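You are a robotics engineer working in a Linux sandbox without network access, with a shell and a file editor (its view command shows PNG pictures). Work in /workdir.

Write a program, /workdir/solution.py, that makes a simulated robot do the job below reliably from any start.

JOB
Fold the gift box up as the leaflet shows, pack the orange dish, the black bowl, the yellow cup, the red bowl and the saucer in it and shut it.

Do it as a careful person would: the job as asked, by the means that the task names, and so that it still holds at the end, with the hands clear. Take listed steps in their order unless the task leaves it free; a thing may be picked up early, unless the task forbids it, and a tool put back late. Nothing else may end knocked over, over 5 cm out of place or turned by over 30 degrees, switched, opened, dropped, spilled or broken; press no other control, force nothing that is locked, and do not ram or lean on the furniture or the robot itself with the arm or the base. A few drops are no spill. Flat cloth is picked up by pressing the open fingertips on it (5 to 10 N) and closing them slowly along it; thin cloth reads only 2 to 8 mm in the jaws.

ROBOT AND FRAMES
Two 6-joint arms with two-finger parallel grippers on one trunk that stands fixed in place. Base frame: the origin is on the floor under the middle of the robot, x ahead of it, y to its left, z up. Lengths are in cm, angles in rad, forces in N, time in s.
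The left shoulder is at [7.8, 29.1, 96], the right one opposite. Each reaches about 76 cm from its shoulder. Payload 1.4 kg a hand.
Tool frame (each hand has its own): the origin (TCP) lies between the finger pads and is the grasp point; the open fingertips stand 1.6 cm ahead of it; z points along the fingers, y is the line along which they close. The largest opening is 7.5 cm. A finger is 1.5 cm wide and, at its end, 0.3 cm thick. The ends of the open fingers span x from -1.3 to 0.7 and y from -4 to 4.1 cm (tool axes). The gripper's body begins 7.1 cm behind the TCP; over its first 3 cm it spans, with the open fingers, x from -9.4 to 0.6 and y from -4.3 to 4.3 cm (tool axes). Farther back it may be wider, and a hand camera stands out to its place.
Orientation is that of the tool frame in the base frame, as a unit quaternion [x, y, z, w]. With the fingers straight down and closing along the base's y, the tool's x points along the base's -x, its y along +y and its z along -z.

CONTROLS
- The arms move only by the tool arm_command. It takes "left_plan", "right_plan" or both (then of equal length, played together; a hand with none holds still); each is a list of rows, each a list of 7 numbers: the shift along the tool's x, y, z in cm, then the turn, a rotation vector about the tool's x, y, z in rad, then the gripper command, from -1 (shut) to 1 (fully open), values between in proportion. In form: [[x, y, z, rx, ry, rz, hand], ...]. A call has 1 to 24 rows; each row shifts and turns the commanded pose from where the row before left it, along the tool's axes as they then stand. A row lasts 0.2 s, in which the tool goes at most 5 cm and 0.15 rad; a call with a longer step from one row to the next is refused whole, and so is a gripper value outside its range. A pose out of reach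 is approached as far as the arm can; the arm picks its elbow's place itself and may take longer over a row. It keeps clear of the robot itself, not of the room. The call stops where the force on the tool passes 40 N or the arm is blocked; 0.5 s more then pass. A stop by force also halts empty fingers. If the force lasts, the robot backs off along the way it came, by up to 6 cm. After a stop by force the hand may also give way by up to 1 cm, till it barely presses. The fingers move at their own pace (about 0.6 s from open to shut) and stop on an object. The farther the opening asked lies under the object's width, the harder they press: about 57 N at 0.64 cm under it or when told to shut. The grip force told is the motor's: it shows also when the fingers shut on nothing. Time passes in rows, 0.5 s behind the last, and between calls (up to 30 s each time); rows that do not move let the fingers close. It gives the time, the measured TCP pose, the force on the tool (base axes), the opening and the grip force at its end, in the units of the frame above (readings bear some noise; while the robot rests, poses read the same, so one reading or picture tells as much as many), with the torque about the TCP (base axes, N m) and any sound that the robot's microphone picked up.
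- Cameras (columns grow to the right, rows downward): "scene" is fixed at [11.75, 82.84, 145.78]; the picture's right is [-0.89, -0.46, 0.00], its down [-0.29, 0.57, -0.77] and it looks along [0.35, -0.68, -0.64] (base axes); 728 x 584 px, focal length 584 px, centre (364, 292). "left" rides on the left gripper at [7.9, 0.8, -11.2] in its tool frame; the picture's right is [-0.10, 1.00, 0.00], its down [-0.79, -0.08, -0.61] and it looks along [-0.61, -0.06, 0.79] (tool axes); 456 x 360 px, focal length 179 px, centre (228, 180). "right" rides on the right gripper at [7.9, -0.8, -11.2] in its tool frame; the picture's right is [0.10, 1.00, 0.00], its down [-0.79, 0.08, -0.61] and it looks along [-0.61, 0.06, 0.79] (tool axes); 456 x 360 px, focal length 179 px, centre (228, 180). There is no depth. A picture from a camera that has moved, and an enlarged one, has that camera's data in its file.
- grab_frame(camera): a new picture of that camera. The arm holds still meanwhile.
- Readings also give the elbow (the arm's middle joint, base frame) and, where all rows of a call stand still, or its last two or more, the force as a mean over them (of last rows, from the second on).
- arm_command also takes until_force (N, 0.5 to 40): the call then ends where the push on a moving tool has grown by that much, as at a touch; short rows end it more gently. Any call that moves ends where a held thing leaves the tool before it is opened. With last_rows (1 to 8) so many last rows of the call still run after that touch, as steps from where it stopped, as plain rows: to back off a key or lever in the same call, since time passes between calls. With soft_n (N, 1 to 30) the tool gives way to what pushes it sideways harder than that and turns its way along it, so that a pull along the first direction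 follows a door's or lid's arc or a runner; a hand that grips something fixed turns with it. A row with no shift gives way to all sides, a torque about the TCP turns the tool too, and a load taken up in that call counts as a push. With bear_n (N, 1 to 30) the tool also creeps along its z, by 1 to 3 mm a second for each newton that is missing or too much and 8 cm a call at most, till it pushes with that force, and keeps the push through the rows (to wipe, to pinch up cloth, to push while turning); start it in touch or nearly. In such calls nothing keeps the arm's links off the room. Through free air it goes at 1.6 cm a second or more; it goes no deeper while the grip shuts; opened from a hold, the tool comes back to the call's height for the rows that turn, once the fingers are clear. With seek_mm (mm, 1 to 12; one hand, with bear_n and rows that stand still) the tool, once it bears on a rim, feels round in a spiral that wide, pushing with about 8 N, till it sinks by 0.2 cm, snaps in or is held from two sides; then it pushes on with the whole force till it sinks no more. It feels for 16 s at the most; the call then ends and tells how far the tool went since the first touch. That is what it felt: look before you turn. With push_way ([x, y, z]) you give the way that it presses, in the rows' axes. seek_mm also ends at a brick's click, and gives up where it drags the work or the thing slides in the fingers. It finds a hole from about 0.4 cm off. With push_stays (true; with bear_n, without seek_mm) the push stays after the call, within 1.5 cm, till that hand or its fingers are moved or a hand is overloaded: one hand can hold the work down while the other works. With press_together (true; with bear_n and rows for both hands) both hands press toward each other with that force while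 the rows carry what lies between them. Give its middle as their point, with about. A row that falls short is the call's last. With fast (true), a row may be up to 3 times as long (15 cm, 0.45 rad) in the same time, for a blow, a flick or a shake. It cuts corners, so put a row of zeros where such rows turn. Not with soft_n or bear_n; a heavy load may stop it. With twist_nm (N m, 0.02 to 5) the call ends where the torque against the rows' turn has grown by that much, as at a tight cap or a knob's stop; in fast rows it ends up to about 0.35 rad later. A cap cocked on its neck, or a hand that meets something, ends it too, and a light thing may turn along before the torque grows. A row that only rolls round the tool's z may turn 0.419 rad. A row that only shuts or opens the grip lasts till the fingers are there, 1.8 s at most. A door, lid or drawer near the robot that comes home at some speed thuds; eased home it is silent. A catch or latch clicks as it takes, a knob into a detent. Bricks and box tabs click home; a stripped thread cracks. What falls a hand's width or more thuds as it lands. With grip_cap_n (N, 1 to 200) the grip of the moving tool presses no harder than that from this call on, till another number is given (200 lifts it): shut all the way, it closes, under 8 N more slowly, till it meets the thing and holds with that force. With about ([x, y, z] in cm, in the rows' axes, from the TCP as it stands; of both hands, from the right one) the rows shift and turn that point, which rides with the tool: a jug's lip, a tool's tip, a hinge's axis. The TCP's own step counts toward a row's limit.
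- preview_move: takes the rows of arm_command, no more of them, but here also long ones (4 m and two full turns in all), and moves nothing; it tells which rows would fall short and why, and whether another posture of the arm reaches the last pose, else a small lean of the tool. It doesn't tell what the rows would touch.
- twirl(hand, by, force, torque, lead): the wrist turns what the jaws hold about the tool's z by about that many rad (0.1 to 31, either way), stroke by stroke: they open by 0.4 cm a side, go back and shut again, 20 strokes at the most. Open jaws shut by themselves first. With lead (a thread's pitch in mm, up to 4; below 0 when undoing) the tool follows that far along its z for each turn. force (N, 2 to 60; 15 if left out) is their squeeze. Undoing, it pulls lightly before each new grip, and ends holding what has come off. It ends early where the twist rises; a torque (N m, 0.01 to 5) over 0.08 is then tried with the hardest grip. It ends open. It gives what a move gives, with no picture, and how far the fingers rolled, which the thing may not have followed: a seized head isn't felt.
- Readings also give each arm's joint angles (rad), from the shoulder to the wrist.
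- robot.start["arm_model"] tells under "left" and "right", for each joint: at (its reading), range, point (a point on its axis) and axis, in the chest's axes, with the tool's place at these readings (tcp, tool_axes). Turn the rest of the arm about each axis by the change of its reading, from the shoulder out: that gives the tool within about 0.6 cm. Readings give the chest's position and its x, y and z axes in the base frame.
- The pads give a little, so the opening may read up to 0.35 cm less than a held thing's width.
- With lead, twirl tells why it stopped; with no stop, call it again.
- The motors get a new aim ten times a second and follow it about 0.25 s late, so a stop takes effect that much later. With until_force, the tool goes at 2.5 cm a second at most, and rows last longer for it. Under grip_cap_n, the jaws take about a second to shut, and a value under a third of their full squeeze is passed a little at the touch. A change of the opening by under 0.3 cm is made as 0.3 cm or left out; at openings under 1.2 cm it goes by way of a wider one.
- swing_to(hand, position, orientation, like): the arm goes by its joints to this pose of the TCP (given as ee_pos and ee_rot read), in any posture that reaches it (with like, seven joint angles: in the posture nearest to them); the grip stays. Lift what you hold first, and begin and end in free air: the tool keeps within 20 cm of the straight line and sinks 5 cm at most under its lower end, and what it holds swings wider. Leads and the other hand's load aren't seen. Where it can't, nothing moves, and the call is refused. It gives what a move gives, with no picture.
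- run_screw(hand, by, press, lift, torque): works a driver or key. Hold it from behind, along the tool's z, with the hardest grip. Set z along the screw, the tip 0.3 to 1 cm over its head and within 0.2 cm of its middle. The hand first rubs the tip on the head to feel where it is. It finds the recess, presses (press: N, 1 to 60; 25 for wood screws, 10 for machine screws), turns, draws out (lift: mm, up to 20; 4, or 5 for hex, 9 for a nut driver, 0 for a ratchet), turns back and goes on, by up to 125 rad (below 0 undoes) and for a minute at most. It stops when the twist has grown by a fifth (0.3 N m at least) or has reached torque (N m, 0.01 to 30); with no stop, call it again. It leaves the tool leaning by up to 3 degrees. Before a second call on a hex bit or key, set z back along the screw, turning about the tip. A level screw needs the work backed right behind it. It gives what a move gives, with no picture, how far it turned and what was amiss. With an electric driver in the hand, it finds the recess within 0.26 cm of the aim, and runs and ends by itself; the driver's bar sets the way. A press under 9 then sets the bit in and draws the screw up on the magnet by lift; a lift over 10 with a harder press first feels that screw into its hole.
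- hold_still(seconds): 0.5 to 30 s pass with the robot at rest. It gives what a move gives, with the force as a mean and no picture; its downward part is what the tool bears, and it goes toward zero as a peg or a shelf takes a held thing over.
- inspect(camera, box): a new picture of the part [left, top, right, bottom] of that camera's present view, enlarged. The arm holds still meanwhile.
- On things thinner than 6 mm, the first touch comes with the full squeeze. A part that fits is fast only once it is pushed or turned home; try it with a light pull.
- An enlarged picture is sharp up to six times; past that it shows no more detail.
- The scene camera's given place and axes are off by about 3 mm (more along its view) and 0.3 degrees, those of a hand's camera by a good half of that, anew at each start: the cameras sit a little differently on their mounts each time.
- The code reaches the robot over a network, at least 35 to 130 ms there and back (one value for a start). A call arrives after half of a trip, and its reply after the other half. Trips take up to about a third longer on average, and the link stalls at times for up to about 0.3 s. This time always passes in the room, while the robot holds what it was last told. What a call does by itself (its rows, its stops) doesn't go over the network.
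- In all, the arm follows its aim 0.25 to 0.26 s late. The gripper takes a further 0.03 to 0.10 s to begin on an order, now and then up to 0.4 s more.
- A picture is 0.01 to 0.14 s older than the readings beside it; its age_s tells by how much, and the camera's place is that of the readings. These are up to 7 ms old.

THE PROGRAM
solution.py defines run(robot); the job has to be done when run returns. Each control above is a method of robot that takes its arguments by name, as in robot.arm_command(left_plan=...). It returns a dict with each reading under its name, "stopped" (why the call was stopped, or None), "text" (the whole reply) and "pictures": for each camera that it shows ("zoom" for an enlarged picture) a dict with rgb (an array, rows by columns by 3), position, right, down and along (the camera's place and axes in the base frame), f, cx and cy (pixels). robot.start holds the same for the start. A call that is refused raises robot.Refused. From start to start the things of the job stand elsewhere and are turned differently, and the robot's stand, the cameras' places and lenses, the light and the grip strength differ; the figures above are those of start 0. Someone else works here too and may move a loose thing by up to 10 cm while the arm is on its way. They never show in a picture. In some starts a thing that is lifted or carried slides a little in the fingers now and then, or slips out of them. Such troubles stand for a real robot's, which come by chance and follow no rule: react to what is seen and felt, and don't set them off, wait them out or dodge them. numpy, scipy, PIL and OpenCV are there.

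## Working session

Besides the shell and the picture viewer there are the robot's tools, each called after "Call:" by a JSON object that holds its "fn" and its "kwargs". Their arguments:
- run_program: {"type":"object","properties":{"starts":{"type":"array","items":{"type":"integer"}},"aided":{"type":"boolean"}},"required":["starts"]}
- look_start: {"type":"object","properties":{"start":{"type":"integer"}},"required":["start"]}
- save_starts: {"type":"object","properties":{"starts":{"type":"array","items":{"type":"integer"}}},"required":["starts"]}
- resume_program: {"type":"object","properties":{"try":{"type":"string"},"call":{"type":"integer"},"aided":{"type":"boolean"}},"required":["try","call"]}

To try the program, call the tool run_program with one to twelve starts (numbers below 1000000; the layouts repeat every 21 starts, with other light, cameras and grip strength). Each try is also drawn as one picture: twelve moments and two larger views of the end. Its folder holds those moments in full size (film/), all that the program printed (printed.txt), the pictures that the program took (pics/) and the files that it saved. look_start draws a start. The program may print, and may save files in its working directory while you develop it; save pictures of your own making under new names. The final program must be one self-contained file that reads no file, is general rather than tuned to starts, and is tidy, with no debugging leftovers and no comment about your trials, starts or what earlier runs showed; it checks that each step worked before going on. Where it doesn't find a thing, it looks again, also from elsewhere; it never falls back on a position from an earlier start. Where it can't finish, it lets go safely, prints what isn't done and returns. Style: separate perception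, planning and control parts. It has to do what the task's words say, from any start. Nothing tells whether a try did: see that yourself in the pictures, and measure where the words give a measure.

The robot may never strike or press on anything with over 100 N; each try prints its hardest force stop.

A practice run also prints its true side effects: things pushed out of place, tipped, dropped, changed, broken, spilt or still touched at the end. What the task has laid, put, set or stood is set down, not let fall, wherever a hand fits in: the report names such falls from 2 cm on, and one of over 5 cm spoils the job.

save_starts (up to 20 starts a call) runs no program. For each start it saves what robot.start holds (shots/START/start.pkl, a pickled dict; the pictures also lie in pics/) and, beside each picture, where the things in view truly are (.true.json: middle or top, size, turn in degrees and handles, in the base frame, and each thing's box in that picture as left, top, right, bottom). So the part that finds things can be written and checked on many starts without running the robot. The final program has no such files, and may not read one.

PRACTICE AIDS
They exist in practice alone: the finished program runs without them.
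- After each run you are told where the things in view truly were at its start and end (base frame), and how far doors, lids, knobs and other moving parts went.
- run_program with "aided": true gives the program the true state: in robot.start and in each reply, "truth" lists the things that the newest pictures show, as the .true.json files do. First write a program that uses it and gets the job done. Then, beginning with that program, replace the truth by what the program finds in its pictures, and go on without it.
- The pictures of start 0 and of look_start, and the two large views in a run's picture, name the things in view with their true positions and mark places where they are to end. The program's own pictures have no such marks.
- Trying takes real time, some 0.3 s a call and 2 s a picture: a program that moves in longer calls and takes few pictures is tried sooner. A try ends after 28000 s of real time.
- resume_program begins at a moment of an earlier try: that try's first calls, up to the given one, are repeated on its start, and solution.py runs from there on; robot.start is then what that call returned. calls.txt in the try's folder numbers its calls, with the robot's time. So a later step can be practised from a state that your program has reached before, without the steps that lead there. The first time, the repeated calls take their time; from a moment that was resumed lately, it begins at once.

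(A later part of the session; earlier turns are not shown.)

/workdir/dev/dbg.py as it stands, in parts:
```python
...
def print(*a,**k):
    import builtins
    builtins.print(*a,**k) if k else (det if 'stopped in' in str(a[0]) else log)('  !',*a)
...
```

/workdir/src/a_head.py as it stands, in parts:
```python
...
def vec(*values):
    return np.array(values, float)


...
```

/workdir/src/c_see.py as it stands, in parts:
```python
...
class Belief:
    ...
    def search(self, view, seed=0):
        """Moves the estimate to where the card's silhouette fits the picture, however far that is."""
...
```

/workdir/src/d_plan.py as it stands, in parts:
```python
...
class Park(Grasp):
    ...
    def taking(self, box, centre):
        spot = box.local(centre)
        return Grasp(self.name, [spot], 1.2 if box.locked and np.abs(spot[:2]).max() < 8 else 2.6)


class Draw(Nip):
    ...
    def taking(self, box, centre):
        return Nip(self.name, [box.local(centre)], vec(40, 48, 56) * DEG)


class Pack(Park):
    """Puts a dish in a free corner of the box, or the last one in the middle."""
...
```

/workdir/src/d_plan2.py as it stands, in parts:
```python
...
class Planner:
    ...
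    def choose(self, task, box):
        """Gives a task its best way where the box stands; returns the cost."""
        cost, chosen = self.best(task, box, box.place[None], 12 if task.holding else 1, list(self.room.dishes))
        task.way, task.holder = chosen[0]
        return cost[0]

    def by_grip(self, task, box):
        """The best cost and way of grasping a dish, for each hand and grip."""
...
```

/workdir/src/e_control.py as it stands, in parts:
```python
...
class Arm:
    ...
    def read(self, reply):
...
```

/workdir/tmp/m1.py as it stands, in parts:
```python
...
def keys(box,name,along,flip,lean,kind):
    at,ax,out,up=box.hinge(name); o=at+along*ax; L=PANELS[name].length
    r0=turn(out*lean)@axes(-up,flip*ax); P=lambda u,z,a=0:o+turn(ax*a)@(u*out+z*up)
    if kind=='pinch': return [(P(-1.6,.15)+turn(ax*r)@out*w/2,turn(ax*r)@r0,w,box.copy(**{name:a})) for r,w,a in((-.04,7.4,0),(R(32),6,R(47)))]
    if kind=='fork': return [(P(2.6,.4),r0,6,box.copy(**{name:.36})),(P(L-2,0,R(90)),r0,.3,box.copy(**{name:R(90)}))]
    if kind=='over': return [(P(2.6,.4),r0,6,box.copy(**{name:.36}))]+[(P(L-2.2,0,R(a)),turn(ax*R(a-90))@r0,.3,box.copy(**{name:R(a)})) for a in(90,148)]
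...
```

```bash
cd /workdir; cat src/d_plan2.py
```

```text
# ======================================================================================
# Planning: reach, clearance, routes and the place of the box
# ======================================================================================
# A margin is positive when all is well; one unit is about a centimetre or a tenth of a radian.

HAND_PLANES = [np.unique(ConvexHull(part).equations.round(5), axis=0) for part in hand_hulls(0.0)[4:]]
PLATFORM_FRONT, PLATFORM_TOP = 16.3, 89.0
BENT_ELBOW = 0.68
AMPLE = 1.5


def strain(margin):
    """What a short margin costs."""
    return np.where(margin > 0, np.maximum(0, AMPLE - margin) ** 2 / AMPLE, math.inf)


def raised_points(box, touched=()):
    """Points of the card and the contents that stand above the table, and which of them lie on certain panels."""
    points = np.vstack([card_points(box)] + [box.point(spot) + DISHES[name].points for name, spot in box.contents.items()])
    gripped = np.zeros(len(points), bool)
    gripped[:len(CARD_PANEL)] = np.isin(CARD_PANEL, [NAMES.index(name) for name in touched])
    raised = points[:, 2] > TABLE + 0.6
    return points[raised], gripped[raised]


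def hand_margin(goal, points, gripped):
    """Clearance of the hand from the table and from points, of which some may be between the jaws."""
    local = (points - goal.tcp) @ goal.rot
    from_finger = np.column_stack([local[:, 0], np.abs(local[:, 1]) - goal.opening / 2, local[:, 2]])[~gripped]
    margin = AMPLE
    for k, planes in enumerate(HAND_PLANES):
        near = from_finger if k < 4 else local
        if len(near):
            margin = min(margin, (near @ planes[:, :3].T + planes[:, 3]).max(1).min() - (0.1 if k < 3 else 0.5))
    for k, hull in enumerate(hand_hulls(goal.opening)):
        if k not in (0, 4):
            margin = min(margin, (hull @ goal.rot[2]).min() + goal.tcp[2] - TABLE - (0.4 if k in (1, 5) else 1.0))
    return margin


def posture_margin(q):
    return np.minimum(10 * joint_margin(q) - 1, np.nan_to_num(10 * (q[..., 2] - BENT_ELBOW), nan=-9))


def balls_gap(first, second):
    """The least gap between two sets of balls, for any leading axes."""
    (a, radii), (b, other_radii) = first, second
    squares = dot(a, a)[..., None] + dot(b, b)[..., None, :] - 2 * a @ b.swapaxes(-1, -2)
    return (np.sqrt(np.maximum(squares, 0)) - radii[:, None] - other_radii).min((-1, -2))


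def platform_margin(balls):
    centres, radii = balls
    beyond = np.maximum(centres[..., [0, 2]] - vec(PLATFORM_FRONT, PLATFORM_TOP), 0)
    return (np.linalg.norm(beyond, axis=-1) - radii)[..., :-4].min(-1) - 1.5


def place_rotations(places):
    out, side = arm_plane(places[:, 2])
    return np.stack([out, side, 0 * out + UP], -1)


def at_places(points, places):
    """Points of a box that stands at the origin, for each of many places (rows of x, y and yaw)."""
    return points @ place_rotations(places).swapaxes(1, 2) + (places * vec(1, 1, 0))[:, None]


def path_between(start, end):
    count = np.linalg.norm((end - start) * vec(1, 1, 20)) + 1
    return start + steps(0, 1, 1 / count)[:, None] * (end - start)


class Way:
    """One hand and one style for a task, with the goals for a box that stands at the origin."""

    def __init__(self, hand, style, goals, support, cost, tall):
        self.hand, self.style, self.support, self.cost, self.tall = hand, style, np.array(support), cost, tall
        self.opening = max(goal.opening for goal in goals)
        self.tcps, self.rots, self.points, self.forces, self.moments = (
            np.array([getattr(goal, key) for goal in goals]) for key in ("tcp", "rot", "point", "force", "moment"))


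class Planner:
    DRAG_COST, PARK_COST, RETRY_COST, CLOSED = 1.5, 1.5, 0.6, 30.0
    GRID = np.stack(np.meshgrid(np.arange(26, 57, 3), np.arange(-24, 13, 4), np.arange(-40, 41, 10) * DEG,
                                indexing="ij"), -1)

    def __init__(self, room):
        self.room = room
        self.maps = {}
        self.attempts, self.tried = Counter(), Counter()    # of tasks, and of their ways
        self.here = Counter()                               # of tasks since the box was last moved

    # ---- One task ----

    def room_margin(self, balls):
        centres, radii = balls
        return np.minimum(platform_margin(balls), (self.room.leaflet_distance(centres) - radii).min(-1) - 0.5)

    def in_the_way(self, balls, names):
        """For each dish, whether an arm comes too near it; the last axes of the balls are goal, ball and place."""
        centres, radii = balls
        return [(self.room.dish_distance(name, centres) - radii).min((-1, -2)) < 0.8 for name in names]

    def ways(self, task, box, shapes, shifts=()):
        """The ways in which a hand keeps clear of the box itself, the least awkward first."""
        box = box.placed(0, 0, 0)
        clouds = [raised_points(shape.placed(0, 0, 0), task.touched) for shape in shapes]
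        points = clouds[0][0]
        tall = cKDTree(points) if len(clouds) == 1 and (points[:, 2] > TABLE + 10).any() else None
        ways = []
        for style in task.styles(box):
            goals = task.goals(box, style)
            margin = task.brush + min(hand_margin(goal, *cloud) for goal, cloud in zip(itertools.cycle(goals), clouds))
            cost = task.awkwardness(style) + strain(margin)
            if margin > 0:
                support = task.support(box, style)
                for shifted in (box.placed(*shift) for shift in shifts):
                    goals, support = goals + task.goals(shifted, style), support + task.support(shifted, style)
                ways += [Way(hand, style, goals, support, cost + self.RETRY_COST * self.tried[str(task), hand, str(style)], tall)
                         for hand in task.hands]
        return sorted(ways, key=lambda way: way.cost)

    def note(self, task):
        """Should a task be needed again, other ways and places than those it has had are the better."""
        self.attempts[str(task)] += 1
        if isinstance(task, (Drag, Slide)):
            self.here.clear()
        else:
            self.here[str(task)] += 1
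            self.tried[str(task), task.way.hand, str(task.way.style)] += 1

    def rate(self, way, places, index, dishes=()):
        """Of the places with some indices, those where a way is open; its cost and the arm's balls there.

        The balls are those of the arm as it lies and as it is commanded.
        """
        rots = place_rotations(places[index])
        q = inverse(way.hand, at_places(way.tcps, places[index]), rots[:, None] @ way.rots)
        margin = np.minimum(posture_margin(q).min(1),
                            self.room.table_margin(at_places(way.support, places[index])).min(1) * 2 - 2)
        index, rots, q, margin = (array[margin > 0] for array in (index, rots, q, margin))
        if len(index) == 0:
            return index, margin, None
        lag = give(way.hand, q, at_places(way.points, places[index]), way.forces @ rots.swapaxes(1, 2),
                   way.moments @ rots.swapaxes(1, 2))
        lying, commanded = (arm_balls(way.hand, posture, way.opening) for posture in (q, q + lag))
        margins = [10 * joint_margin(q + lag), 20 * (0.28 - np.linalg.norm(lag[..., 3:], axis=-1)),
                   5 * (1.25 - overreach(way.hand, q, lag)), self.room_margin(lying), platform_margin(commanded)]
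        if way.tall:
            local = (lying[0][..., -10:, :] - (places[index] * vec(1, 1, 0))[:, None, None]) @ rots[:, None]
            margins.append((way.tall.query(local, distance_upper_bound=10)[0] - lying[1][-10:]).min(-1))
        cost = way.cost + strain(np.minimum(margin, np.min(margins, (0, 2))))
        cost = cost + self.PARK_COST * 2 * sum(self.in_the_way(lying, dishes))
        return index, cost, (np.concatenate([lying[0], commanded[0]], 2), np.tile(lying[1], 2))

    def best(self, task, box, places, depth, dishes=()):
        """For each place the least cost of a task, with the worker's and the holder's way.

        Holders are sought for that many of each hand's best ways.
        """
        shapes, everywhere = task.shapes(box), np.arange(len(places))
        costs = {hand: np.full((len(places), depth), math.inf) for hand in HANDS}
        workers = {hand: np.full((len(places), depth), None) for hand in HANDS}
        centres = {}
        for way in self.ways(task, box, shapes, task.shifts):
            known = costs[way.hand]
            index, cost, balls = self.rate(way, places, everywhere[known.max(1) > way.cost], dishes)
            better = cost < known[index].max(1)
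            if better.any():
                slots = index[better], known[index[better]].argmax(1)
                centres.setdefault(way.hand, np.zeros((*known.shape, *balls[0].shape[1:])))[slots] = balls[0][better]
                known[slots], workers[way.hand][slots] = cost[better], way
        total, chosen = np.full(len(places), math.inf), np.full((len(places), 2), None)

        def offer(index, cost, hand, holder):
            better = cost.min(1) < total[index]
            index, slots = index[better], cost[better].argmin(1)
            total[index], chosen[index, 0], chosen[index, 1] = cost[better].min(1), workers[hand][index, slots], holder

        if not task.holding:
            for hand in HANDS:
                offer(everywhere, costs[hand], hand, None)
        for holder in self.ways(task.holding, box, shapes, task.shifts) if task.holding else ():
            hand = OTHER[holder.hand]
            index, cost, balls = self.rate(holder, places, everywhere[costs[hand].min(1) + holder.cost < total], dishes)
            if len(index):
                gaps = balls_gap((centres[hand][index], balls[1]), (balls[0][:, None], balls[1])).min(-1)
                offer(index, costs[hand][index] + cost[:, None] + strain(gaps / 2 - 1.2), hand, holder)
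        return total, chosen

    def choose(self, task, box):
        """Gives a task its best way where the box stands; returns the cost."""
        cost, chosen = self.best(task, box, box.place[None], 12 if task.holding else 1, list(self.room.dishes))
        task.way, task.holder = chosen[0]
        return cost[0]

    def by_grip(self, task, box):
        """The best cost and way of grasping a dish, for each hand and grip."""
        others, found = [name for name in self.room.dishes if name != task.name], {}
        for way in self.ways(task, box, task.shapes(box)):
            key = way.hand, task.grip(way.style)
            if way.cost < found.get(key, [math.inf])[0]:
                cost = self.rate(way, box.place[None], np.arange(1), others)[1].min(initial=math.inf)
                if cost < found.get(key, [math.inf])[0]:
                    found[key] = cost, way
        return found

    def choose_transfer(self, task, box):
        """Gives a task that moves a dish its best ways of taking it and of putting it down; returns the cost."""
        takes = self.by_grip(task.taking(box, self.room.dishes[task.name]), box)
        puts = self.by_grip(task, box)
        options = [(takes[key][0] + puts[key][0], takes[key][1], puts[key][1]) for key in takes if key in puts]
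        cost, task.taken, task.way = min(options, key=lambda row: row[0], default=(math.inf, None, None))
        return cost

    def parking(self, name, box, path=()):
        """The task of putting a dish within easy reach, clear of the box where it is and where it will go."""
        card = at_places(card_points(box.placed(0, 0, 0))[::3], np.array([box.place, *path]))
        spots = level_grid(vec(45, 0, TABLE), (24, 66), 2.0).reshape(-1, 3)
        clearance = cKDTree(card.reshape(-1, 3)[:, :2]).query(spots[:, :2])[0] - DISHES[name].radius
        margins = [clearance - 3, self.room.table_margin(spots) - 4.5, self.room.leaflet_distance(spots) - 9,
                   np.linalg.norm(spots - self.room.dishes[name], axis=1) - 5]
        margins += [self.room.dish_distance(other, spots) - 6.5 for other in self.room.dishes if other != name]
        chosen = []
        for hand in HANDS:
            merit = (np.minimum(clearance, 14) - 0.3 * np.abs(np.linalg.norm((spots - arm_base(hand))[:, :2], axis=1) - 42)
                     - 0.06 * np.linalg.norm(spots - self.room.dishes[name], axis=1))
            merit[np.min(margins, 0) < 0] = -math.inf
            for _ in range(2):
                if merit.max() > -math.inf:
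                    chosen.append(spots[merit.argmax()])
                    merit[np.linalg.norm(spots - chosen[-1], axis=1) < 8] = -math.inf
        for kind in (Park, Draw):
            task = kind(name, [box.local(spot) for spot in chosen])
            if self.choose_transfer(task, box) < math.inf:
                return task
        raise Failed(f"the {name} can't be moved")

    # ---- The whole job ----

    def remaining(self, box):
        """The tasks that are left, each with the box as it should be by then."""
        tasks = []
        while task := next_task(box, self.attempts):
            if isinstance(task, Pack) and task.name in self.room.dishes:
                task.hands = [min(HANDS, key=lambda hand: np.linalg.norm(self.room.dishes[task.name] - arm_base(hand)))]
            tasks.append((task, box))
            box = task.outcome(box)
        return tasks

    def standing_room(self, box, places):
        """Where the box has its floor on the table and is clear of the leaflet and the robot."""
        floor = np.column_stack([PANELS["floor"].outline, [TABLE] * 4])
        card = at_places(card_points(box.placed(0, 0, 0))[::5], places)
        return ((self.room.table_margin(at_places(floor, places)).min(1) > 0.8)
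                & (self.room.leaflet_distance(card).min(1) > 1.5) & (card[..., 0].min(1) > PLATFORM_FRONT + 1))

    def cost_map(self, task, box, anew=False):
        """A task's cost at each place of the grid, with a share of the cost round it, as the box may slide."""
        key = str(task), tuple(task.hands)
        if anew or key not in self.maps:
            places = self.GRID.reshape(-1, 3)
            cost, free = np.full(len(places), self.CLOSED), self.standing_room(box, places)
            cost[free] = np.minimum(self.best(task, box, places[free], 2 if task.holding else 1)[0], self.CLOSED)
            around = uniform_filter(np.minimum(cost, cost.min() + 5).reshape(self.GRID.shape[:3]), 3, mode="nearest")
            self.maps[key] = cost + 0.3 * np.maximum(0, around.ravel() - cost)
        return self.maps[key]

    def swept_dishes(self, box, path):
        """The dishes that the box would meet on a path, or that its raised lid would keep the hands from."""
        card = at_places(card_points(box.placed(0, 0, 0))[::2], path[::-2])
        berth = np.full(card.shape[:2], 2.5)
        berth[0, card[0, :, 2] > TABLE + 8] = 9.0
        return [name for name in self.room.dishes if (self.room.dish_distance(name, card * vec(1, 1, 0)) < berth).any()]

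    def dragging(self, box, path):
        """The cost and the task of taking the box along a path of places."""
        task = Slide() if box.locked else Drag()
        task.path = path
        task.shifts = (path[[len(path) // 2, -1]] - box.place) @ box.rot
        return self.choose(task, box), task

    def relocation(self, box, tasks, cost_here):
        """The task of moving the box, if the rest of the job is the easier for it."""
        places, later = self.GRID.reshape(-1, 3), 0.0
        for task, shape in tasks[:0:-1]:
            later = later + self.cost_map(task, shape)
            later = np.minimum(later, later.min() + self.DRAG_COST + 1)
        apart = np.linalg.norm((places - box.place) * vec(1, 1, 20), axis=1)
        now = self.cost_map(*tasks[0], anew=cost_here > 2.5)
        failures = self.here[str(tasks[0][0])]
        best_total, best = min(cost_here + failures, self.CLOSED + 5) + (later + 0 * apart)[apart.argmin()], None
        totals = np.where((apart > 2 + failures) & (now < self.CLOSED), now + later + self.DRAG_COST + 0.04 * apart, math.inf)
        options = []
        for k in np.argsort(totals)[:120]:
            path = path_between(box.place, places[k])
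            if totals[k] < best_total and self.standing_room(box, path[len(path) // 2:]).all():
                options.append((totals[k] + self.PARK_COST * len(self.swept_dishes(box, path)), path))
        for total, path in sorted(options, key=lambda row: row[0])[:20]:
            if total + 0.5 < best_total:
                cost, task = self.dragging(box, path)
                if total + cost / 2 < best_total:
                    best_total, best = total + cost / 2, task
        return best

    def plan(self, box):
        """The next task with its ways: one of the job's, or moving the box or a dish to make room for it."""
        tasks = self.remaining(box)
        if not tasks:
            return None
        task = tasks[0][0]
        cost = self.choose(task, box)
        drag = self.relocation(box, tasks, cost)
        if drag:
            for name in self.swept_dishes(box, drag.path):
                return self.parking(name, box, drag.path)
            task = drag
        elif cost == math.inf:
            raise Failed(f"no hand can {task}")
        elif isinstance(task, Pack):
            return task if self.choose_transfer(task, box) < cost + 4 else self.parking(task.name, box)
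        elif isinstance(task, Lift):
            for name in self.swept_dishes(Push().outcome(box), box.place[None]):
                return self.parking(name, box)
        for way in filter(None, (task.way, task.holder)):
            balls = self.rate(way, box.place[None], np.arange(1))[2]
            lying = balls[0][:, :, :len(balls[1]) // 2], balls[1][:len(balls[1]) // 2]
            for name, near in zip(self.room.dishes, self.in_the_way(lying, self.room.dishes)):
                if near[0]:
                    return self.parking(name, box, drag.path if drag else ())
        return task

    # ---- Routes and lookouts ----

    def clearance(self, hand, opening, box, other_balls, held=None):
        """A function that tells how clear of everything an arm is in its postures."""
        tree = cKDTree(np.vstack([raised_points(box)[0], box.point((0, 0, 0))]))

        def margins(q):
            centres, radii = balls = arm_balls(hand, q, opening)
            distances = [centres[..., 2] - TABLE, tree.query(centres, distance_upper_bound=15)[0]]
            distances += [self.room.dish_distance(name, centres) for name in self.room.dishes if name != held]
            return np.min([self.room_margin(balls), (np.min(distances, 0) - radii).min(-1),
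                           balls_gap(balls, other_balls) - 2], 0)

        return margins

    def route(self, hand, start, end, margins):
        """Goals that take a hand from one posture to another, clear of everything."""
        def lifted(q, height):
            tcp, rot = forward(hand, q)
            raised = inverse(hand, tcp + height * UP, rot)
            return raised if posture_margin(raised) > -0.5 else q - vec(0, height / 50, 0, 0, 0, 0)

        if joint_margin(end) < -0.05:
            raise Setback(f"the {hand} hand's goal is out of reach")
        generator = np.random.default_rng(0)
        ends = np.minimum(margins(np.array([start, end])), 2.5) - 0.3
        for attempt in range(600):
            height = (0, 4, 8, 14, 20)[attempt % 5]
            vias = [start, lifted(start, height), lifted(end, height), end]
            if attempt >= 5:
                via = (vias[1] + vias[2]) / 2 + generator.normal(size=6) * min(0.6, 0.1 + attempt / 300)
                if posture_margin(via) < 0:
                    continue
                vias.insert(2, via)
            path = np.array([a + part * (b - a) for a, b in zip(vias, vias[1:])
                             for part in steps(0, 1, 0.07 / (np.abs((b - a) * vec(1, 1, 1, 0.6, 0.6, 0.6)).max() + 1e-6))])
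            tcps, rots = forward(hand, path)
            wanted = np.min([ends[k] + 0.3 * np.linalg.norm(tcps - forward(hand, q)[0], axis=1)
                             for k, q in enumerate((start, end))], 0)
            if (margins(path) >= np.minimum(wanted, 2.5)).all():
                return [Goal(tcp + rot @ TIP, rot) for tcp, rot in zip(tcps, rots)]
        raise Setback(f"no clear route for the {hand} hand")

    def lookout(self, hand, target, bearing, margins):
        """A goal from which the hand's camera sees a point, if it can from a bearing off the arm's own."""
        own = math.atan2(*(target - arm_base(hand))[1::-1])
        for distance, part, lean in itertools.product((33, 40, 48), (1, 0.5, 0), vec(0, 15, -15, 30, 45) * DEG):
            rot = rz(own + part * bearing) @ ry(-lean) @ DOWN
            goal = Goal(target, rot, CAMERA_PLACE + distance * CLEAR_SIGHT, FULL_OPENING)
            q = inverse(hand, goal.tcp, rot)
            if posture_margin(q) > 0.5 and margins(q) > 3:
                return goal.but(point=goal.tcp + rot @ TIP, at=TIP)
        return None
```

```bash
cd /workdir; cat src/c_see2.py; awk '/^## 134 /,/^## 149 /' runs/086_start37/detail.txt | cut -c1-200; awk '/^## 541 /,/^## 567 /' runs/086_start21/detail.txt | cut -c1-200;  awk '/^## 632 /,/^## 650 /' runs/086_start21/detail.txt | cut -c1-200
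```

```text
# ======================================================================================
# Perception: the table, the leaflet and the dishes
# ======================================================================================

COLOURS = {"table": ((-0.08, -0.22, 0), (0.045, 0.045, 0.4)), "card": ((0.22, -0.35, 0.07), (0.06, 0.06, 0.4)),
           "shaded card": ((0.32, -0.5, -0.6), (0.035, 0.05, 0.25)),
           **{name: (dish.colour, dish.spread) for name, dish in DISHES.items()}}
KINDS = list(COLOURS)
KIND_COLOUR, KIND_SPREAD = np.array(list(COLOURS.values()), np.float32).swapaxes(0, 1)


def colour_kinds(view):
    """What each pixel's colour is most like, once the cast and the light on table and card are taken out."""
    colour = np.dstack([chroma(view.log), view.log.mean(2)])
    spots = view.on_level(np.dstack(np.meshgrid(*map(np.arange, view.hidden.shape[::-1]))), TABLE)
    ground = (view.hidden == 0) & (np.abs(spots[..., 0] - 45) < 28) & (np.abs(spots[..., 1]) < 58)
    for tolerance in (0.16, 0.1, 0.08):
        off = colour[..., None, :2] - KIND_COLOUR[:2, :2]
        distance = np.linalg.norm(off, axis=-1)
        alike = ground[..., None] & (distance < tolerance)
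        if alike.sum() > 500:
            colour[..., :2] -= np.median(off[alike], 0)
    weight = alike.any(-1).astype(np.float32)
    overall = np.average(colour[..., 2], weights=weight + 1e-6)
    light, weight = (cv2.GaussianBlur(image, (0, 0), 14) for image in (weight * colour[..., 2], weight))
    colour[..., 2] -= (light + 0.02 * overall) / (weight + 0.02)
    misfit = (((colour[..., None, :] - KIND_COLOUR) / KIND_SPREAD) ** 2).sum(-1) + 2 * np.log(KIND_SPREAD).sum(1)
    return misfit.argmin(-1).astype(np.int16)


def level_grid(middle, half, step):
    xs, ys = (np.arange(middle[k] - half[k], middle[k] + half[k], step) for k in (0, 1))
    return np.dstack(np.broadcast_arrays(xs[:, None], ys, middle[2]))


def kinds_on_grid(view, kinds, grid):
    """The kind that the picture shows at each point of a grid; -1 where it shows none."""
    seen = view.shows(grid.reshape(-1, 3)).reshape(grid.shape[:2])
    return np.where(seen, cv2.remap(kinds, view.project(grid)[0].astype(np.float32), None, cv2.INTER_NEAREST), -1)


def centroid(pixels):
    moments = cv2.moments(cv2.convexHull(pixels.astype(np.float32)))
    return vec(moments["m10"], moments["m01"]) / max(moments["m00"], 1e-6)


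def centred(view, pixels, dish, centre):
    """Moves a dish's foot on its level till the dish covers the pixels of its colour."""
    for _ in range(3):
        halo = cv2.convexHull(view.project(centre + dish.points * vec(1.25, 1.25, 1))[0].astype(np.float32))
        blob = pixels[inside(halo[:, 0], pixels)]
        if len(blob) > 20 and view.shows(centre + dish.points).all():
            found, modelled = view.on_level([centroid(blob), centroid(view.project(centre + dish.points)[0])],
                                            centre[2] + dish.height)
            centre = centre + found - modelled
    return centre


def outlined(view, dish, centre):
    """The part of a dish's outline along which the picture has an edge."""
    pixels, depth = view.project(centre + dish.points)
    normals = arm_plane(np.arange(32) * math.pi / 16)[0][:, :2]
    reach = int(np.clip(round(0.3 * view.f / depth.mean()), 1, 6)) + 1
    outline = pixels[(pixels @ normals.T).argmax(0)]
    log = view.sample(view.log, outline[:, None] + np.arange(-reach, reach + 1)[:, None] * normals[:, None])
    step = log[:, 2:] - log[:, :-2]
    return float(((np.abs(step.mean(2)) + np.linalg.norm(chroma(step), axis=2)).max(1) > 0.22).mean())


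class Room:
    """The table's outline, the leaflet that stands on it and the dishes that lie about."""

    STEP = 0.5
    GRID = level_grid(vec(55, 0, TABLE), (50, 85), STEP)

    def __init__(self):
        self.bare, self.seen = np.zeros((2, *self.GRID.shape[:2]))      # counts of pictures
        self.outline = self.leaflet = None
        self.dishes = {}

    def survey(self, views, box):
        """Maps the table and the leaflet."""
        for view in views:
            shown = kinds_on_grid(view, colour_kinds(view), self.GRID)
            self.seen += shown >= 0
            self.bare += shown == KINDS.index("table")
        to_card = cKDTree(card_points(box)[:, :2]).query(self.GRID[..., :2], distance_upper_bound=5)[0]
        table = cv2.morphologyEx(np.uint8(self.bare > 0.3 * self.seen), cv2.MORPH_OPEN, np.ones((5, 5))) > 0
        labels = cv2.connectedComponents(np.uint8(table | (to_card < 4)))[1]
        table &= labels == labels.flat[to_card.argmin()]
        if table.sum() > 1000:
            self.outline = ConvexHull(self.GRID[table][:, :2]).equations
            self.leaflet = self.find_leaflet(to_card < 1.2)

    def find_leaflet(self, under_card):
        """The leaflet's foot is a line with open table before and beside it, and none to be seen behind it."""
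        evidence = np.where(under_card | (self.bare > 0), 1, np.where(self.seen > 0, -1, 0)).astype(np.float32)
        evidence *= self.table_margin(self.GRID) > 0
        offsets = level_grid(vec(0, 0, 0), (26.01, 26.01), self.STEP)
        found = []
        for yaw in np.arange(-40, 41, 2) * DEG:
            behind, beside = np.moveaxis(offsets @ rz(yaw), -1, 0)[:2]
            beside = np.abs(beside) - Leaflet.WIDTH / 2
            template = np.where((behind > 0) & (beside < 0), -1.0, 1.0) * (np.abs(behind) < 4) * (beside < 4)
            scores = cv2.filter2D(evidence, -1, template.astype(np.float32))
            found.append((scores.max(), *self.GRID.reshape(-1, 3)[scores.argmax(), :2], yaw))
        return Leaflet(*max(found)[1:])

    def sighting(self, view, kinds, dish, around, half):
        """How well (0 to 1) a dish is seen on the level of a point and near it, and the middle of its foot."""
        step, rim = 0.3, 16
        grid = level_grid(around + 0.85 * dish.height * UP, np.add(half, rim * step), step)
        own, margin = kinds_on_grid(view, kinds, grid) == KINDS.index(dish.name), self.table_margin(grid)
        offsets = np.arange(-rim, rim + 1) * step
        beyond = np.hypot(offsets[:, None], offsets) - dish.radius
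        disc, ring = (mask / mask.sum() for mask in (beyond < -0.15, np.abs(beyond - 1.3) < 0.5))
        scores = cv2.filter2D(1.0 * own, -1, disc) - 1.3 * cv2.filter2D(1.0 * (own & (margin > 0)), -1, ring) - (margin < 0.5)
        scores, feet = scores[rim:-rim, rim:-rim].ravel(), grid[rim:-rim, rim:-rim].reshape(-1, 3) - 0.85 * dish.height * UP
        pixels = np.argwhere(cv2.medianBlur(np.uint8((kinds == KINDS.index(dish.name)) & (view.hidden == 0)), 3))[:, ::-1]
        pixels = pixels[self.table_margin(view.on_level(pixels, grid[0, 0, 2])) > -0.5]
        sightings = []
        for _ in range(4):
            foot = feet[scores.argmax()]
            centre = centred(view, pixels, dish, foot)
            sightings.append((scores.max() * outlined(view, dish, centre) ** 2, tuple(centre)))
            scores = np.where(np.linalg.norm(feet - foot, axis=1) < 4, -1, scores)
        return max(sightings)

    def sightings(self, views, names):
        """The best sighting of each of some dishes: near its place if that is known, and else all over the table."""
        for view in views:
            view.hide(self.leaflet.hull, 0.3)
        kinds, best = [colour_kinds(view) for view in views], {}
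        for name in names:
            area = (self.dishes[name], (13, 13)) if name in self.dishes else (vec(48, 0, TABLE), (36, 68))
            best[name] = max(self.sighting(view, kind, DISHES[name], *area) for view, kind in zip(views, kinds))
        return best

    def note(self, sightings, least):
        self.dishes.update({name: vec(*centre) for name, (score, centre) in sightings.items() if score > least})

    def table_margin(self, points):
        return -(points[..., :2] @ self.outline[:, :2].T + self.outline[:, 2]).max(-1)

    def leaflet_distance(self, points):
        return self.leaflet.distance(points) if self.leaflet else np.full(points.shape[:-1], math.inf)

    def dish_distance(self, name, points):
        dish, local = DISHES[name], points - self.dishes[name]
        return np.hypot(np.maximum(np.linalg.norm(local[..., :2], axis=-1) - dish.radius, 0),
                        np.maximum(local[..., 2] - dish.height, 0))
## 134 Park rb r(0.0,0.7) None
  135 RESYNC r [  9. -12.  13. -60.  54.  45.]
 136 spot red bowl 0.01 [21.6  9.  74. ] ([23.5, 6.7, 75.0], 0)
  ! park the red bowl: the red bowl isn't where it was
134 Park rb r(0.0,0.7) 12s 35,-10,-19(e0.3)   at None want [ 18.8 -42.4] true [-16.  12.   1.] tilt 0 
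 141 look hand sh0.88/88/1 35,-10,-19(e0.3) iw 16/16 ns 60/62 fs 77/81
## 141 Park rb r(0.0,0.7) None
 144 spot red bowl 0.05 [21.9  8.2 74. ] ([23.5, 6.7, 75.0], 0)
  ! park the red bowl: the red bowl isn't where it was
141 Park rb r(0.0,0.7) 16s 35,-10,-19(e0.3)   at None want [ 18.8 -42.3] true [-16.1  12.1   1. ] tilt 0 
 149 look hand sh0.90/95/1 35,-10,-19(e0.3) iw 16/16 ns 60/62 fs 77/81
## 149 Park rb r(0.0,0.7) None
## 541 Push lid l(0.0,-1.0,0.0,-0.8) ((-4, -8.33), array([0., 0., 0.]), 3.141592653589793)
 543 look hand sh0.79/100/1 46,-0,0(e0.6) bw 13 flap 80/75 nw 99/96 Fw 94
   545 r at [-3.8 -8.4  3.6] goal [-4.  -8.3  3.4] drot [-0. -0. -0.] F [-0.  0. -9.] o 0.87 57.3  3.3 0.05 W11
 547 look hand sh0.86/151/8 46,-0,0(e0.6) bw 13 flap 21/75 nw 99/96 Fw 94
   550 l at [ 0.2  6.7 18.4] goal [ 0.   7.  18.2] drot [-1. -1. -1.] F [-0. -1. -1.] o 0.06 0.0  0.9 0.02 W7
   552 l at [ 0.  26.5 16.5] goal [-0.  26.5 16.4] drot [-0.  1.  0.] F [ 0. -1. -1.] o 0.06 0.0  0.7 0.01 W9
 554 NOFIT hand sh0.56/102/3 46,-0,0(e0.6) bw 46±7 lid 8±7/-0 flap 21/75 nw 99/96 Fw 94
 555 look scene sh0.86/32/0 46,-0,0(e0.5) bw 13±6 flap 21/75 nw 99/96 Fw 94
 556 look scene sh0.86/32/0 46,-0,0(e0.5) bw 13±6 flap 21/75 nw 99/96 Fw 94
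 559 NOFIT hand sh0.21/29/10 46,-0,0(e8.1) bw 13±6/45 flap 21/75 nw 99/96 Fw 94/96
 560 NOFIT scene sh0.17/23/5 46,-0,0(e8.1) bw 13±6/45 flap 21/75 nw 99/96 Fw 94/96
 561 NOFIT hand sh0.14/21/1 46,-0,0(e8.1) bw 13±6/45 flap 21/75 nw 99/96 Fw 94/96
 561 NOFIT hand sh0.36/63/49 46,-0,0(e8.1) bw 13±6/45 flap 21/75 nw 99/96 Fw 94/96
 561 look scene sh0.90/155/22 46,-8,10(e0.4) bw 36±3/45 lid 11±4/1 flap 21/75 nw 99/96 Fw 94/96
 562 NOFIT hand sh0.64/115/2 46,-8,10(e0.4) bw 36±3/45 lid 11±4/1 flap 21/75 nw 99/96 Fw 94/96
 564 NOFIT hand sh0.08/15/2 46,-8,10(e10.0) bw 36±3/46 lid 11±4/1 flap 21/76 nw 99/96 Fw 94/96
 565 NOFIT scene sh0.06/10/0 46,-8,10(e10.0) bw 36±3/46 lid 11±4/1 flap 21/76 nw 99/96 Fw 94/96
 566 NOFIT hand sh0.10/15/6 46,-8,10(e10.0) bw 36±3/46 lid 11±4/1 flap 21/76 nw 99/96 Fw 94/96
 566 look hand sh0.86/197/19 47,-18,28(e0.5) bw 44/46 lid 4/1 flap 26±6/76 nw 99/96 Fw 94/96
 567 look hand sh0.92/220/3 47,-18,28(e0.5) bw 44/46 lid 3/1 flap 78/76 nw 99/96 Fw 94/96
541 Push lid l(0.0,-1.0,0.0,-0.8) 76s 47,-18,28(e0.5) bw 44/46 lid 3/1  nofit[554, 559, 560, 561, 562, 564, 565, 566]
## 567 Pack od r(5.5,0.0) None
## 632 Pack rb l(3.9,0.0) None
  634 RESYNC l [  0. -19.  57. -19.  -5.   2.]
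 635 spot red bowl 0.97 [46.7 54.1 74. ] ([47.4, 53.7, 75.0], 0)
 638 spot red bowl 0.98 [46.7 54.1 74. ] ([47.4, 53.7, 75.0], 0)
   639 l at [ 8.6 53.3  1.2] goal [ 8.8 53.2  1.1] drot [ 0.  1. -0.] F [ 0. -0. -4.] o 7.5 0.1  2.4 0.03 W9
 640 spot red bowl 0.98 [46.8 54.1 74. ] ([47.4, 53.7, 75.0], 0)
   641 l at [ 8.5 52.8  1.5] goal [ 8.9 53.2  1.9] drot [-0.  1. -0.] F [0. 1. 3.] o 7.5 0.0  1.5 0.03 W4
   642 l at [ 9.2 53.3  2.1] goal [ 8.9 53.2  1.9] drot [ 0. -1.  0.] F [-0. -0. -0.] o 4.59 5.5  0.8 0.02 W8
   644 STOP row 4 (left hand): the held thing left the tool; th
   644 TXT heard: thud
  ! pack the red bowl: stopped in row 4 (left hand): the held thing left the tool; the commanded pose is now the measured one
632 Pack rb l(3.9,0.0) 23s 47,0,10(e0.4)   at None want [3.8 5. ] true [21.9 52.4  1. ] tilt 180 
 646 look hand sh0.81/111/12 47,-0,10(e0.8) bw 39 flap 78/76 nw 99/96 Fw 95/96
 650 look hand sh0.72/117/5 47,0,10(e0.6) bw 39/37 flap 78 nw 99/96 Fw 94
## 650 Pack rb l(0.8,0.6) None
```

```bash
cd /workdir; cat dev/lib.py | head -40; grep -n "DISHES\b.*=\|class Dish" -A12 src/b_models.py | head -50; ls runs/086_start33/s5*.pkl; grep -c "" /dev/null; grep -h "thud\|! pack\|! park\|! draw" runs/08[06]_start*/log.txt | sort | uniq -c | sort -rn | cut -c1-150 | head; python3 - <<'EOF'
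import glob,re
for f in sorted(glob.glob('/workdir/runs/08[06]_start*/detail.txt')):
    L=open(f).read().split('\n'); out=[]
    for i,l in enumerate(L):
        if re.match(r'## \d+ (Pack|Park|Draw)',l):
            k=[x for x in L[i+1:i+14] if ' at [' in x and ' o ' in x]
            if len(k)>=3:
                m=re.search(r' o ([\d.]+) ([\d.]+)',k[2]); out.append(f"{l.split()[3]}:{m[1]}/{float(m[2]):.0f}")
    print(f[14:25],' '.join(out[:9]))
EOF
```

```text
import glob,json,pickle,sys,time
for f in sorted(glob.glob('/workdir/src/[a-y]_*.py')): exec(compile(open(f).read(),f,'exec'))
from PIL import Image
sys.path.insert(0,'/workdir/dev')
from util import sheet,last,run as rundir,load
np.set_printoptions(precision=2, suppress=True, linewidth=200)
D=math.degrees
def overlay(box,view,z=1.5):
    im=cv2.resize(view.rgb,None,fx=z,fy=z,interpolation=cv2.INTER_CUBIC).copy()
    h=cv2.resize(view.hidden,None,fx=z,fy=z,interpolation=cv2.INTER_NEAREST)
    im[h>0]=im[h>0]*0.6+vec(0,0,70)
    index,points,across,miss,w=match_rims(box,view,3)
    for p,m,ww in zip(view.project(points)[0],miss,w):
        cv2.circle(im,tuple(((p+.5)*z*4).astype(int).tolist()),5,(0,255,0) if ww>.2 and abs(m)<1.5 else (255,0,0),-1,cv2.LINE_AA,2)
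    return im
class R0:
    def __init__(s,n):
        s.start=pickle.load(open(f'/workdir/shots/{n}/start.pkl','rb'))
        s.truth={t['name']:t for c in('left','right','scene') for t in (lambda j:j if isinstance(j,list) else j['things'])(json.load(open(f'/workdir/shots/{n}/pics/000_{c}.true.json')))}
341:class Dish:
342-    """A round dish.  Its colour is log(R / G), log(B / G) and the log of its brightness over the table's."""
343-
344-    def __init__(self, name, diameter, height, foot, colour, spread):
345-        self.name, self.radius, self.height = name, diameter / 2, height
346-        self.colour, self.spread = vec(*colour), vec(*spread)
347-        self.flare = math.atan2((diameter - foot) / 2, height)
348-        circle = arm_plane(np.arange(20) * math.pi / 10)[0]
349-        self.points = np.vstack([circle * self.radius + height * UP, circle * foot / 2,
350-                                 circle * (0.3 * diameter + 0.2 * foot) + height / 2 * UP])
351-
352-
353:DISHES = {dish.name: dish for dish in (
354-    Dish("orange dish", 5.0, 1.9, 3.2, (0.57, -0.5, -0.2), (0.14, 0.14, 0.35)),
355-    Dish("black bowl", 4.4, 2.0, 2.4, (0.08, -0.08, -0.95), (0.07, 0.07, 0.4)),
356-    Dish("yellow cup", 4.0, 2.2, 3.5, (0.29, -0.87, -0.35), (0.1, 0.25, 0.45)),
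357-    Dish("red bowl", 4.8, 2.0, 2.8, (0.84, -0.18, -0.45), (0.2, 0.09, 0.35)),
358-    Dish("saucer", 5.4, 1.6, 4.0, (0.08, -0.14, 0.46), (0.05, 0.05, 0.22)))}
359-
360-
361-class Leaflet:
362-    """A board that leans back on a stand."""
363-
364-    WIDTH, HEIGHT, LEAN, DEPTH = 42.6, 30.0, 30 * DEG, 17.0
365-
runs/086_start33/s501.pkl
runs/086_start33/s514.pkl
runs/086_start33/s52.pkl
0
     14   ! park the red bowl: the red bowl isn't where it was
     10   ! pack the red bowl: the red bowl isn't in the hand
      4   ! park the red bowl: the red bowl isn't in the hand
      2   ! pack the yellow cup: the yellow cup isn't where it was
      2   ! pack the black bowl: the black bowl isn't where it was
      1   ! pack the orange dish: the orange dish isn't where it was
      1   ! draw the yellow cup: the yellow cup can't be seen from close by
      1    644 TXT heard: thud
080_start19 od:4.78/16 bb:4.25/13 yc:3.85/12 rb:4.6/6 saucer:4.7/16
080_start20 saucer:5.18/18 rb:4.67/17 od:0.37/22 od:4.88/20 bb:4.28/18 yc:3.82/18 rb:4.54/12 saucer:5.23/18
080_start24 rb:4.8/0 od:4.94/11 bb:4.4/0 yc:3.78/17 rb:4.7/16 saucer:5.15/16
080_start26 rb:4.62/12 saucer:5.29/20 od:4.88/18 bb:4.29/17 yc:3.77/19 rb:4.59/19 saucer:5.29/19
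080_start27 saucer:5.17/19 rb:4.66/17 od:4.89/19 bb:4.16/19 yc:3.78/17 rb:4.64/18 saucer:5.23/19
080_start28 rb:4.62/17 od:4.88/16 bb:4.25/0 yc:4.18/0 rb:4.74/14 saucer:5.14/16
080_start29 yc:3.85/18 saucer:5.14/18 od:4.88/18 bb:4.2/17 yc:3.87/18 rb:4.56/14 saucer:5.24/18
080_start31 rb:4.68/16 od:4.92/13 bb:4.28/2 bb:4.28/2 yc:3.84/11 rb:4.72/11 saucer:5.16/16
080_start32 rb:4.75/3 od:0.88/54 od:4.88/7 bb:0.45/23 bb:4.25/14 yc:3.9/13 rb:4.6/16 saucer:0.4/23 saucer:5.3/16
080_start35 saucer:5.26/21
080_start38 bb:4.34/0 saucer:5.3/16 od:4.9/8 bb:4.33/2 yc:3.89/15 rb:4.81/0 saucer:5.28/16
080_start39 od:4.93/6 bb:4.29/17 yc:0.0/30 yc:0.44/23 yc:3.92/0 rb:4.8/0 saucer:5.26/16
086_start17 bb:4.32/7 saucer:5.28/16 od:4.92/7 bb:4.35/1 yc:3.93/4 rb:4.68/16 saucer:5.28/16
086_start21 bb:4.31/0 od:4.79/16 bb:4.26/14 yc:3.86/16 rb:4.59/6 rb:4.45/0 rb:4.48/0 rb:4.51/0 rb:2.35/0
086_start22 od:4.76/18 bb:4.24/19 bb:4.24/19 yc:3.88/18 rb:4.68/17 saucer:5.28/18
086_start25 rb:4.68/13 saucer:5.12/15 od:4.82/2 bb:4.37/0 yc:3.89/0 rb:4.68/16 saucer:5.21/16
086_start30 rb:5.36/0 rb:4.67/17 od:4.79/17 bb:4.26/14 yc:3.84/17 rb:4.56/17 saucer:5.28/17
086_start32 rb:4.7/14 od:4.9/14 bb:0.0/0 bb:0.35/24 bb:4.2/15 yc:3.95/2 yc:3.95/2 rb:4.65/17 saucer:0.23/22
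086_start33 od:4.88/19
086_start34 rb:4.8/1 od:4.86/15 bb:4.29/17 yc:0.42/19 yc:3.84/13 rb:4.77/13 saucer:5.13/16
086_start35 saucer:5.23/19 od:4.76/18 bb:4.25/18 yc:3.86/19 rb:4.56/13 saucer:5.19/18
086_start36 saucer:5.23/18 od:4.87/19 bb:0.34/22 bb:4.26/18 yc:3.84/17 rb:4.66/16 saucer:5.14/18
086_start37 
086_start39 od:4.88/16 od:4.88/17 bb:4.27/16 yc:4.09/0 yc:4.09/0 rb:4.6/4 saucer:5.19/17
```

View /workdir/runs/086_start37/o0136.jpg

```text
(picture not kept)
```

```bash
cd /workdir; cat > tmp/ld.py <<'EOF'
exec(open('/workdir/dev/off.py').read())
import zlib,types
_m=sys.modules.setdefault('sol',types.ModuleType('sol'))
for _k,_v in list(globals().items()):
    if isinstance(_v,type): setattr(_m,_k,_v)
def mark(run,start,n): return pickle.loads(zlib.decompress(open(f'/workdir/runs/{run:03d}_start{start}/s{n}.pkl','rb').read()))
EOF
cat > tmp/q1.py <<'EOF'
exec(open('/workdir/tmp/ld.py').read())
n,truth,job=mark(86,33,514)
pl,room=job.planner,job.room
print({k:v.round(1) for k,v in room.dishes.items()}, job.box.place)
print(room.outline.round(2), vars(room.leaflet).keys(), room.leaflet.hull.round())
job.belief.contents['orange dish']=vec(-3.7,5.1,.3); del room.dishes['orange dish']
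box=job.box; t=Pack('black bowl',box)
print(t.spots, pl.choose(t,box))
tk=t.taking(box,room.dishes['black bowl'])
print('takes',{k:round(v[0],1) for k,v in pl.by_grip(tk,box).items()})
print('puts',{k:round(v[0],1) for k,v in pl.by_grip(t,box).items()})
EOF
OMP_NUM_THREADS=1 python3 tmp/q1.py; grep -A14 "^## 514" runs/086_start33/detail.txt | cut -c1-170; tail -32 runs/086_start33/detail.txt | head -20 | cut -c1-170
```

```text
{'orange dish': array([ 53.5, -28.3,  74. ]), 'black bowl': array([ 81.2, -51.9,  74. ]), 'yellow cup': array([ 30.1, -35.3,  74. ]), 'red bowl': array([24.7, 41. , 74. ]), 'saucer': array([43.5, 30.8, 74. ])} [34.61 -7.06 -0.15]
[[   1.     -0.    -83.5 ]
 [   1.      0.01  -83.37]
 [   0.      1.    -61.  ]
 [   0.01    1.    -61.66]
 [  -0.71   -0.71  -28.99]
 [   0.71   -0.71 -100.41]
 [  -0.     -1.    -59.  ]
 [  -1.      0.04   16.29]
 [  -0.02    1.    -59.87]
 [  -0.93    0.36    1.37]
 [  -1.     -0.08   12.5 ]
 [  -0.99   -0.11   10.93]
 [  -1.      0.     15.5 ]
 [  -1.      0.03   16.58]] dict_keys(['foot', 'rot', 'hull']) [[ 55. -20.  74.]
 [ 70. -19. 100.]
 [ 53.  23.  74.]
 [ 67.  24. 100.]
 [ 72. -19.  74.]
 [ 69.  24.  74.]]
[array([-3.7 , -3.84,  0.3 ]), array([ 3.7 , -3.84,  0.3 ]), array([3.7 , 4.82, 0.3 ])] 0.08839792797500956
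takes {}
puts {('left', np.float64(0.0)): np.float64(0.1), ('right', np.float64(0.0)): np.float64(0.3), ('right', np.float64(-0.13962634015954636)): np.float64(0.3), ('left', np.float64(-0.13962634015954636)): np.float64(0.4), ('left', np.float64(0.20943951023931956)): np.float64(0.7), ('right', np.float64(0.20943951023931956)): np.float64(0.8), ('left', np.float64(0.4188790204786391)): np.float64(0.8), ('right', np.float64(0.4188790204786391)): np.float64(0.8), ('left', np.float64(0.5585053606381855)): np.float64(0.9), ('right', np.float64(0.5585053606381855)): np.float64(1.1), ('left', np.float64(0.6981317007977318)): np.float64(1.3), ('right', np.float64(0.6981317007977318)): np.float64(1.5)}
## 514 Pack od r(5.5,0.0) None
 517 spot orange dish 0.91 [ 53.7 -29.2  74. ] ([53.2, -29.3, 74.9], 0)
 521 spot orange dish 0.91 [ 53.7 -29.3  74. ] ([53.2, -29.3, 74.9], 0)
   522 r at [ 21.7 -19.    0.9] goal [ 22.3 -19.1   1.1] drot [ 0.  1. -0.] F [ 0.  0. -1.] o 7.46 0.1  2.1 0.03 W9
 523 spot orange dish 0.93 [ 54.  -28.7  73.7] ([53.2, -29.3, 74.9], 0)
   524 r at [ 22.1 -18.5   1.6] goal [ 22.5 -18.4   1.5] drot [-0.  0. -0.] F [0. 0. 2.] o 7.48 0.0  0.7 0.02 W4
   525 r at [ 22.6 -18.4   1.7] goal [ 22.5 -18.4   1.5] drot [-0. -0.  0.] F [-0.  0. -0.] o 4.88 19.2  0.8 0.01 W7
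 529 look hand sh0.88/138/2 35,-7,-9(e0.6) bw 37/37 flap 73 nw 98/96
   533 r at [-3.5  5.   2.3] goal [-3.7  4.9  2.1] drot [ 0. -0. -0.] F [-0. -0. -3.] o 4.88 18.9  2.0 0.05 W7
   534 r at [-3.8  4.8  2.1] goal [-3.5  5.   2.3] drot [-0.  0.  0.] F [ 0.  0. -1.] o 5.68 0.1  0.6 0.02 W3
 536 spot orange dish 0.89 [31.9 -1.6 74.3] ([31.4, -1.7, 75.2], 0)
514 Pack od r(5.5,0.0) 42s 35,-7,-9(e0.6)   at [-3.7  5.1  0.3] want [-3.7  4.9] true [-4.1  4.9  1.2] tilt 0 
olution.py", line 3498, in step
    return orig(self)
  File "solution.py", line 3316, in step
## 501 Push lid l(0.0,-1.0,0.0,-0.8) ((0, -8.33), array([0., 0., 0.]), 3.141592653589793)
 503 look hand sh0.85/83/2 35,-7,-9(e0.7) bw 11 flap 73/73 nw 98/96
   505 r at [ 0.1 -8.4  3.5] goal [-0.  -8.3  3.4] drot [ 0. -0. -0.] F [ 0. -0. -7.] o 0.9 49.9  2.0 0.04 W10
 507 look hand sh0.83/151/3 35,-7,-9(e0.5) bw 11 flap 73/73 nw 98
   510 l at [-0.1  6.9 18.1] goal [-0.   7.  18.2] drot [-1.  1.  0.] F [ 0. -1. -1.] o 0.0 38.2  0.6 0.02 W4
   512 l at [-0.  26.5 16.4] goal [ 0.  26.6 16.4] drot [-0.  1.  0.] F [ 0. -1. -1.] o 0.0 38.4  0.6 0.03 W3
 514 look hand sh0.84/116/4 35,-7,-9(e0.5) bw 36±2 flap 73/73 nw 98/96
501 Push lid l(0.0,-1.0,0.0,-0.8) 36s 35,-7,-9(e0.5) bw 36±2 lid 1±3/-0  
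## 514 Pack od r(5.5,0.0) None
 517 spot orange dish 0.91 [ 53.7 -29.2  74. ] ([53.2, -29.3, 74.9], 0)
 521 spot orange dish 0.91 [ 53.7 -29.3  74. ] ([53.2, -29.3, 74.9], 0)
   522 r at [ 21.7 -19.    0.9] goal [ 22.3 -19.1   1.1] drot [ 0.  1. -0.] F [ 0.  0. -1.] o 7.46 0.1  2.1 0.03 W9
 523 spot orange dish 0.93 [ 54.  -28.7  73.7] ([53.2, -29.3, 74.9], 0)
   524 r at [ 22.1 -18.5   1.6] goal [ 22.5 -18.4   1.5] drot [-0.  0. -0.] F [0. 0. 2.] o 7.48 0.0  0.7 0.02 W4
   525 r at [ 22.6 -18.4   1.7] goal [ 22.5 -18.4   1.5] drot [-0. -0.  0.] F [-0.  0. -0.] o 4.88 19.2  0.8 0.01 W7
 529 look hand sh0.88/138/2 35,-7,-9(e0.6) bw 37/37 flap 73 nw 98/96
   533 r at [-3.5  5.   2.3] goal [-3.7  4.9  2.1] drot [ 0. -0. -0.] F [-0. -0. -3.] o 4.88 18.9  2.0 0.05 W7
   534 r at [-3.8  4.8  2.1] goal [-3.5  5.   2.3] drot [-0.  0.  0.] F [ 0.  0. -1.] o 5.68 0.1  0.6 0.02 W3
 536 spot orange dish 0.89 [31.9 -1.6 74.3] ([31.4, -1.7, 75.2], 0)
514 Pack od r(5.5,0.0) 42s 35,-7,-9(e0.6)   at [-3.7  5.1  0.3] want [-3.7  4.9] true [-4.1  4.9  1.2] tilt 0 
```

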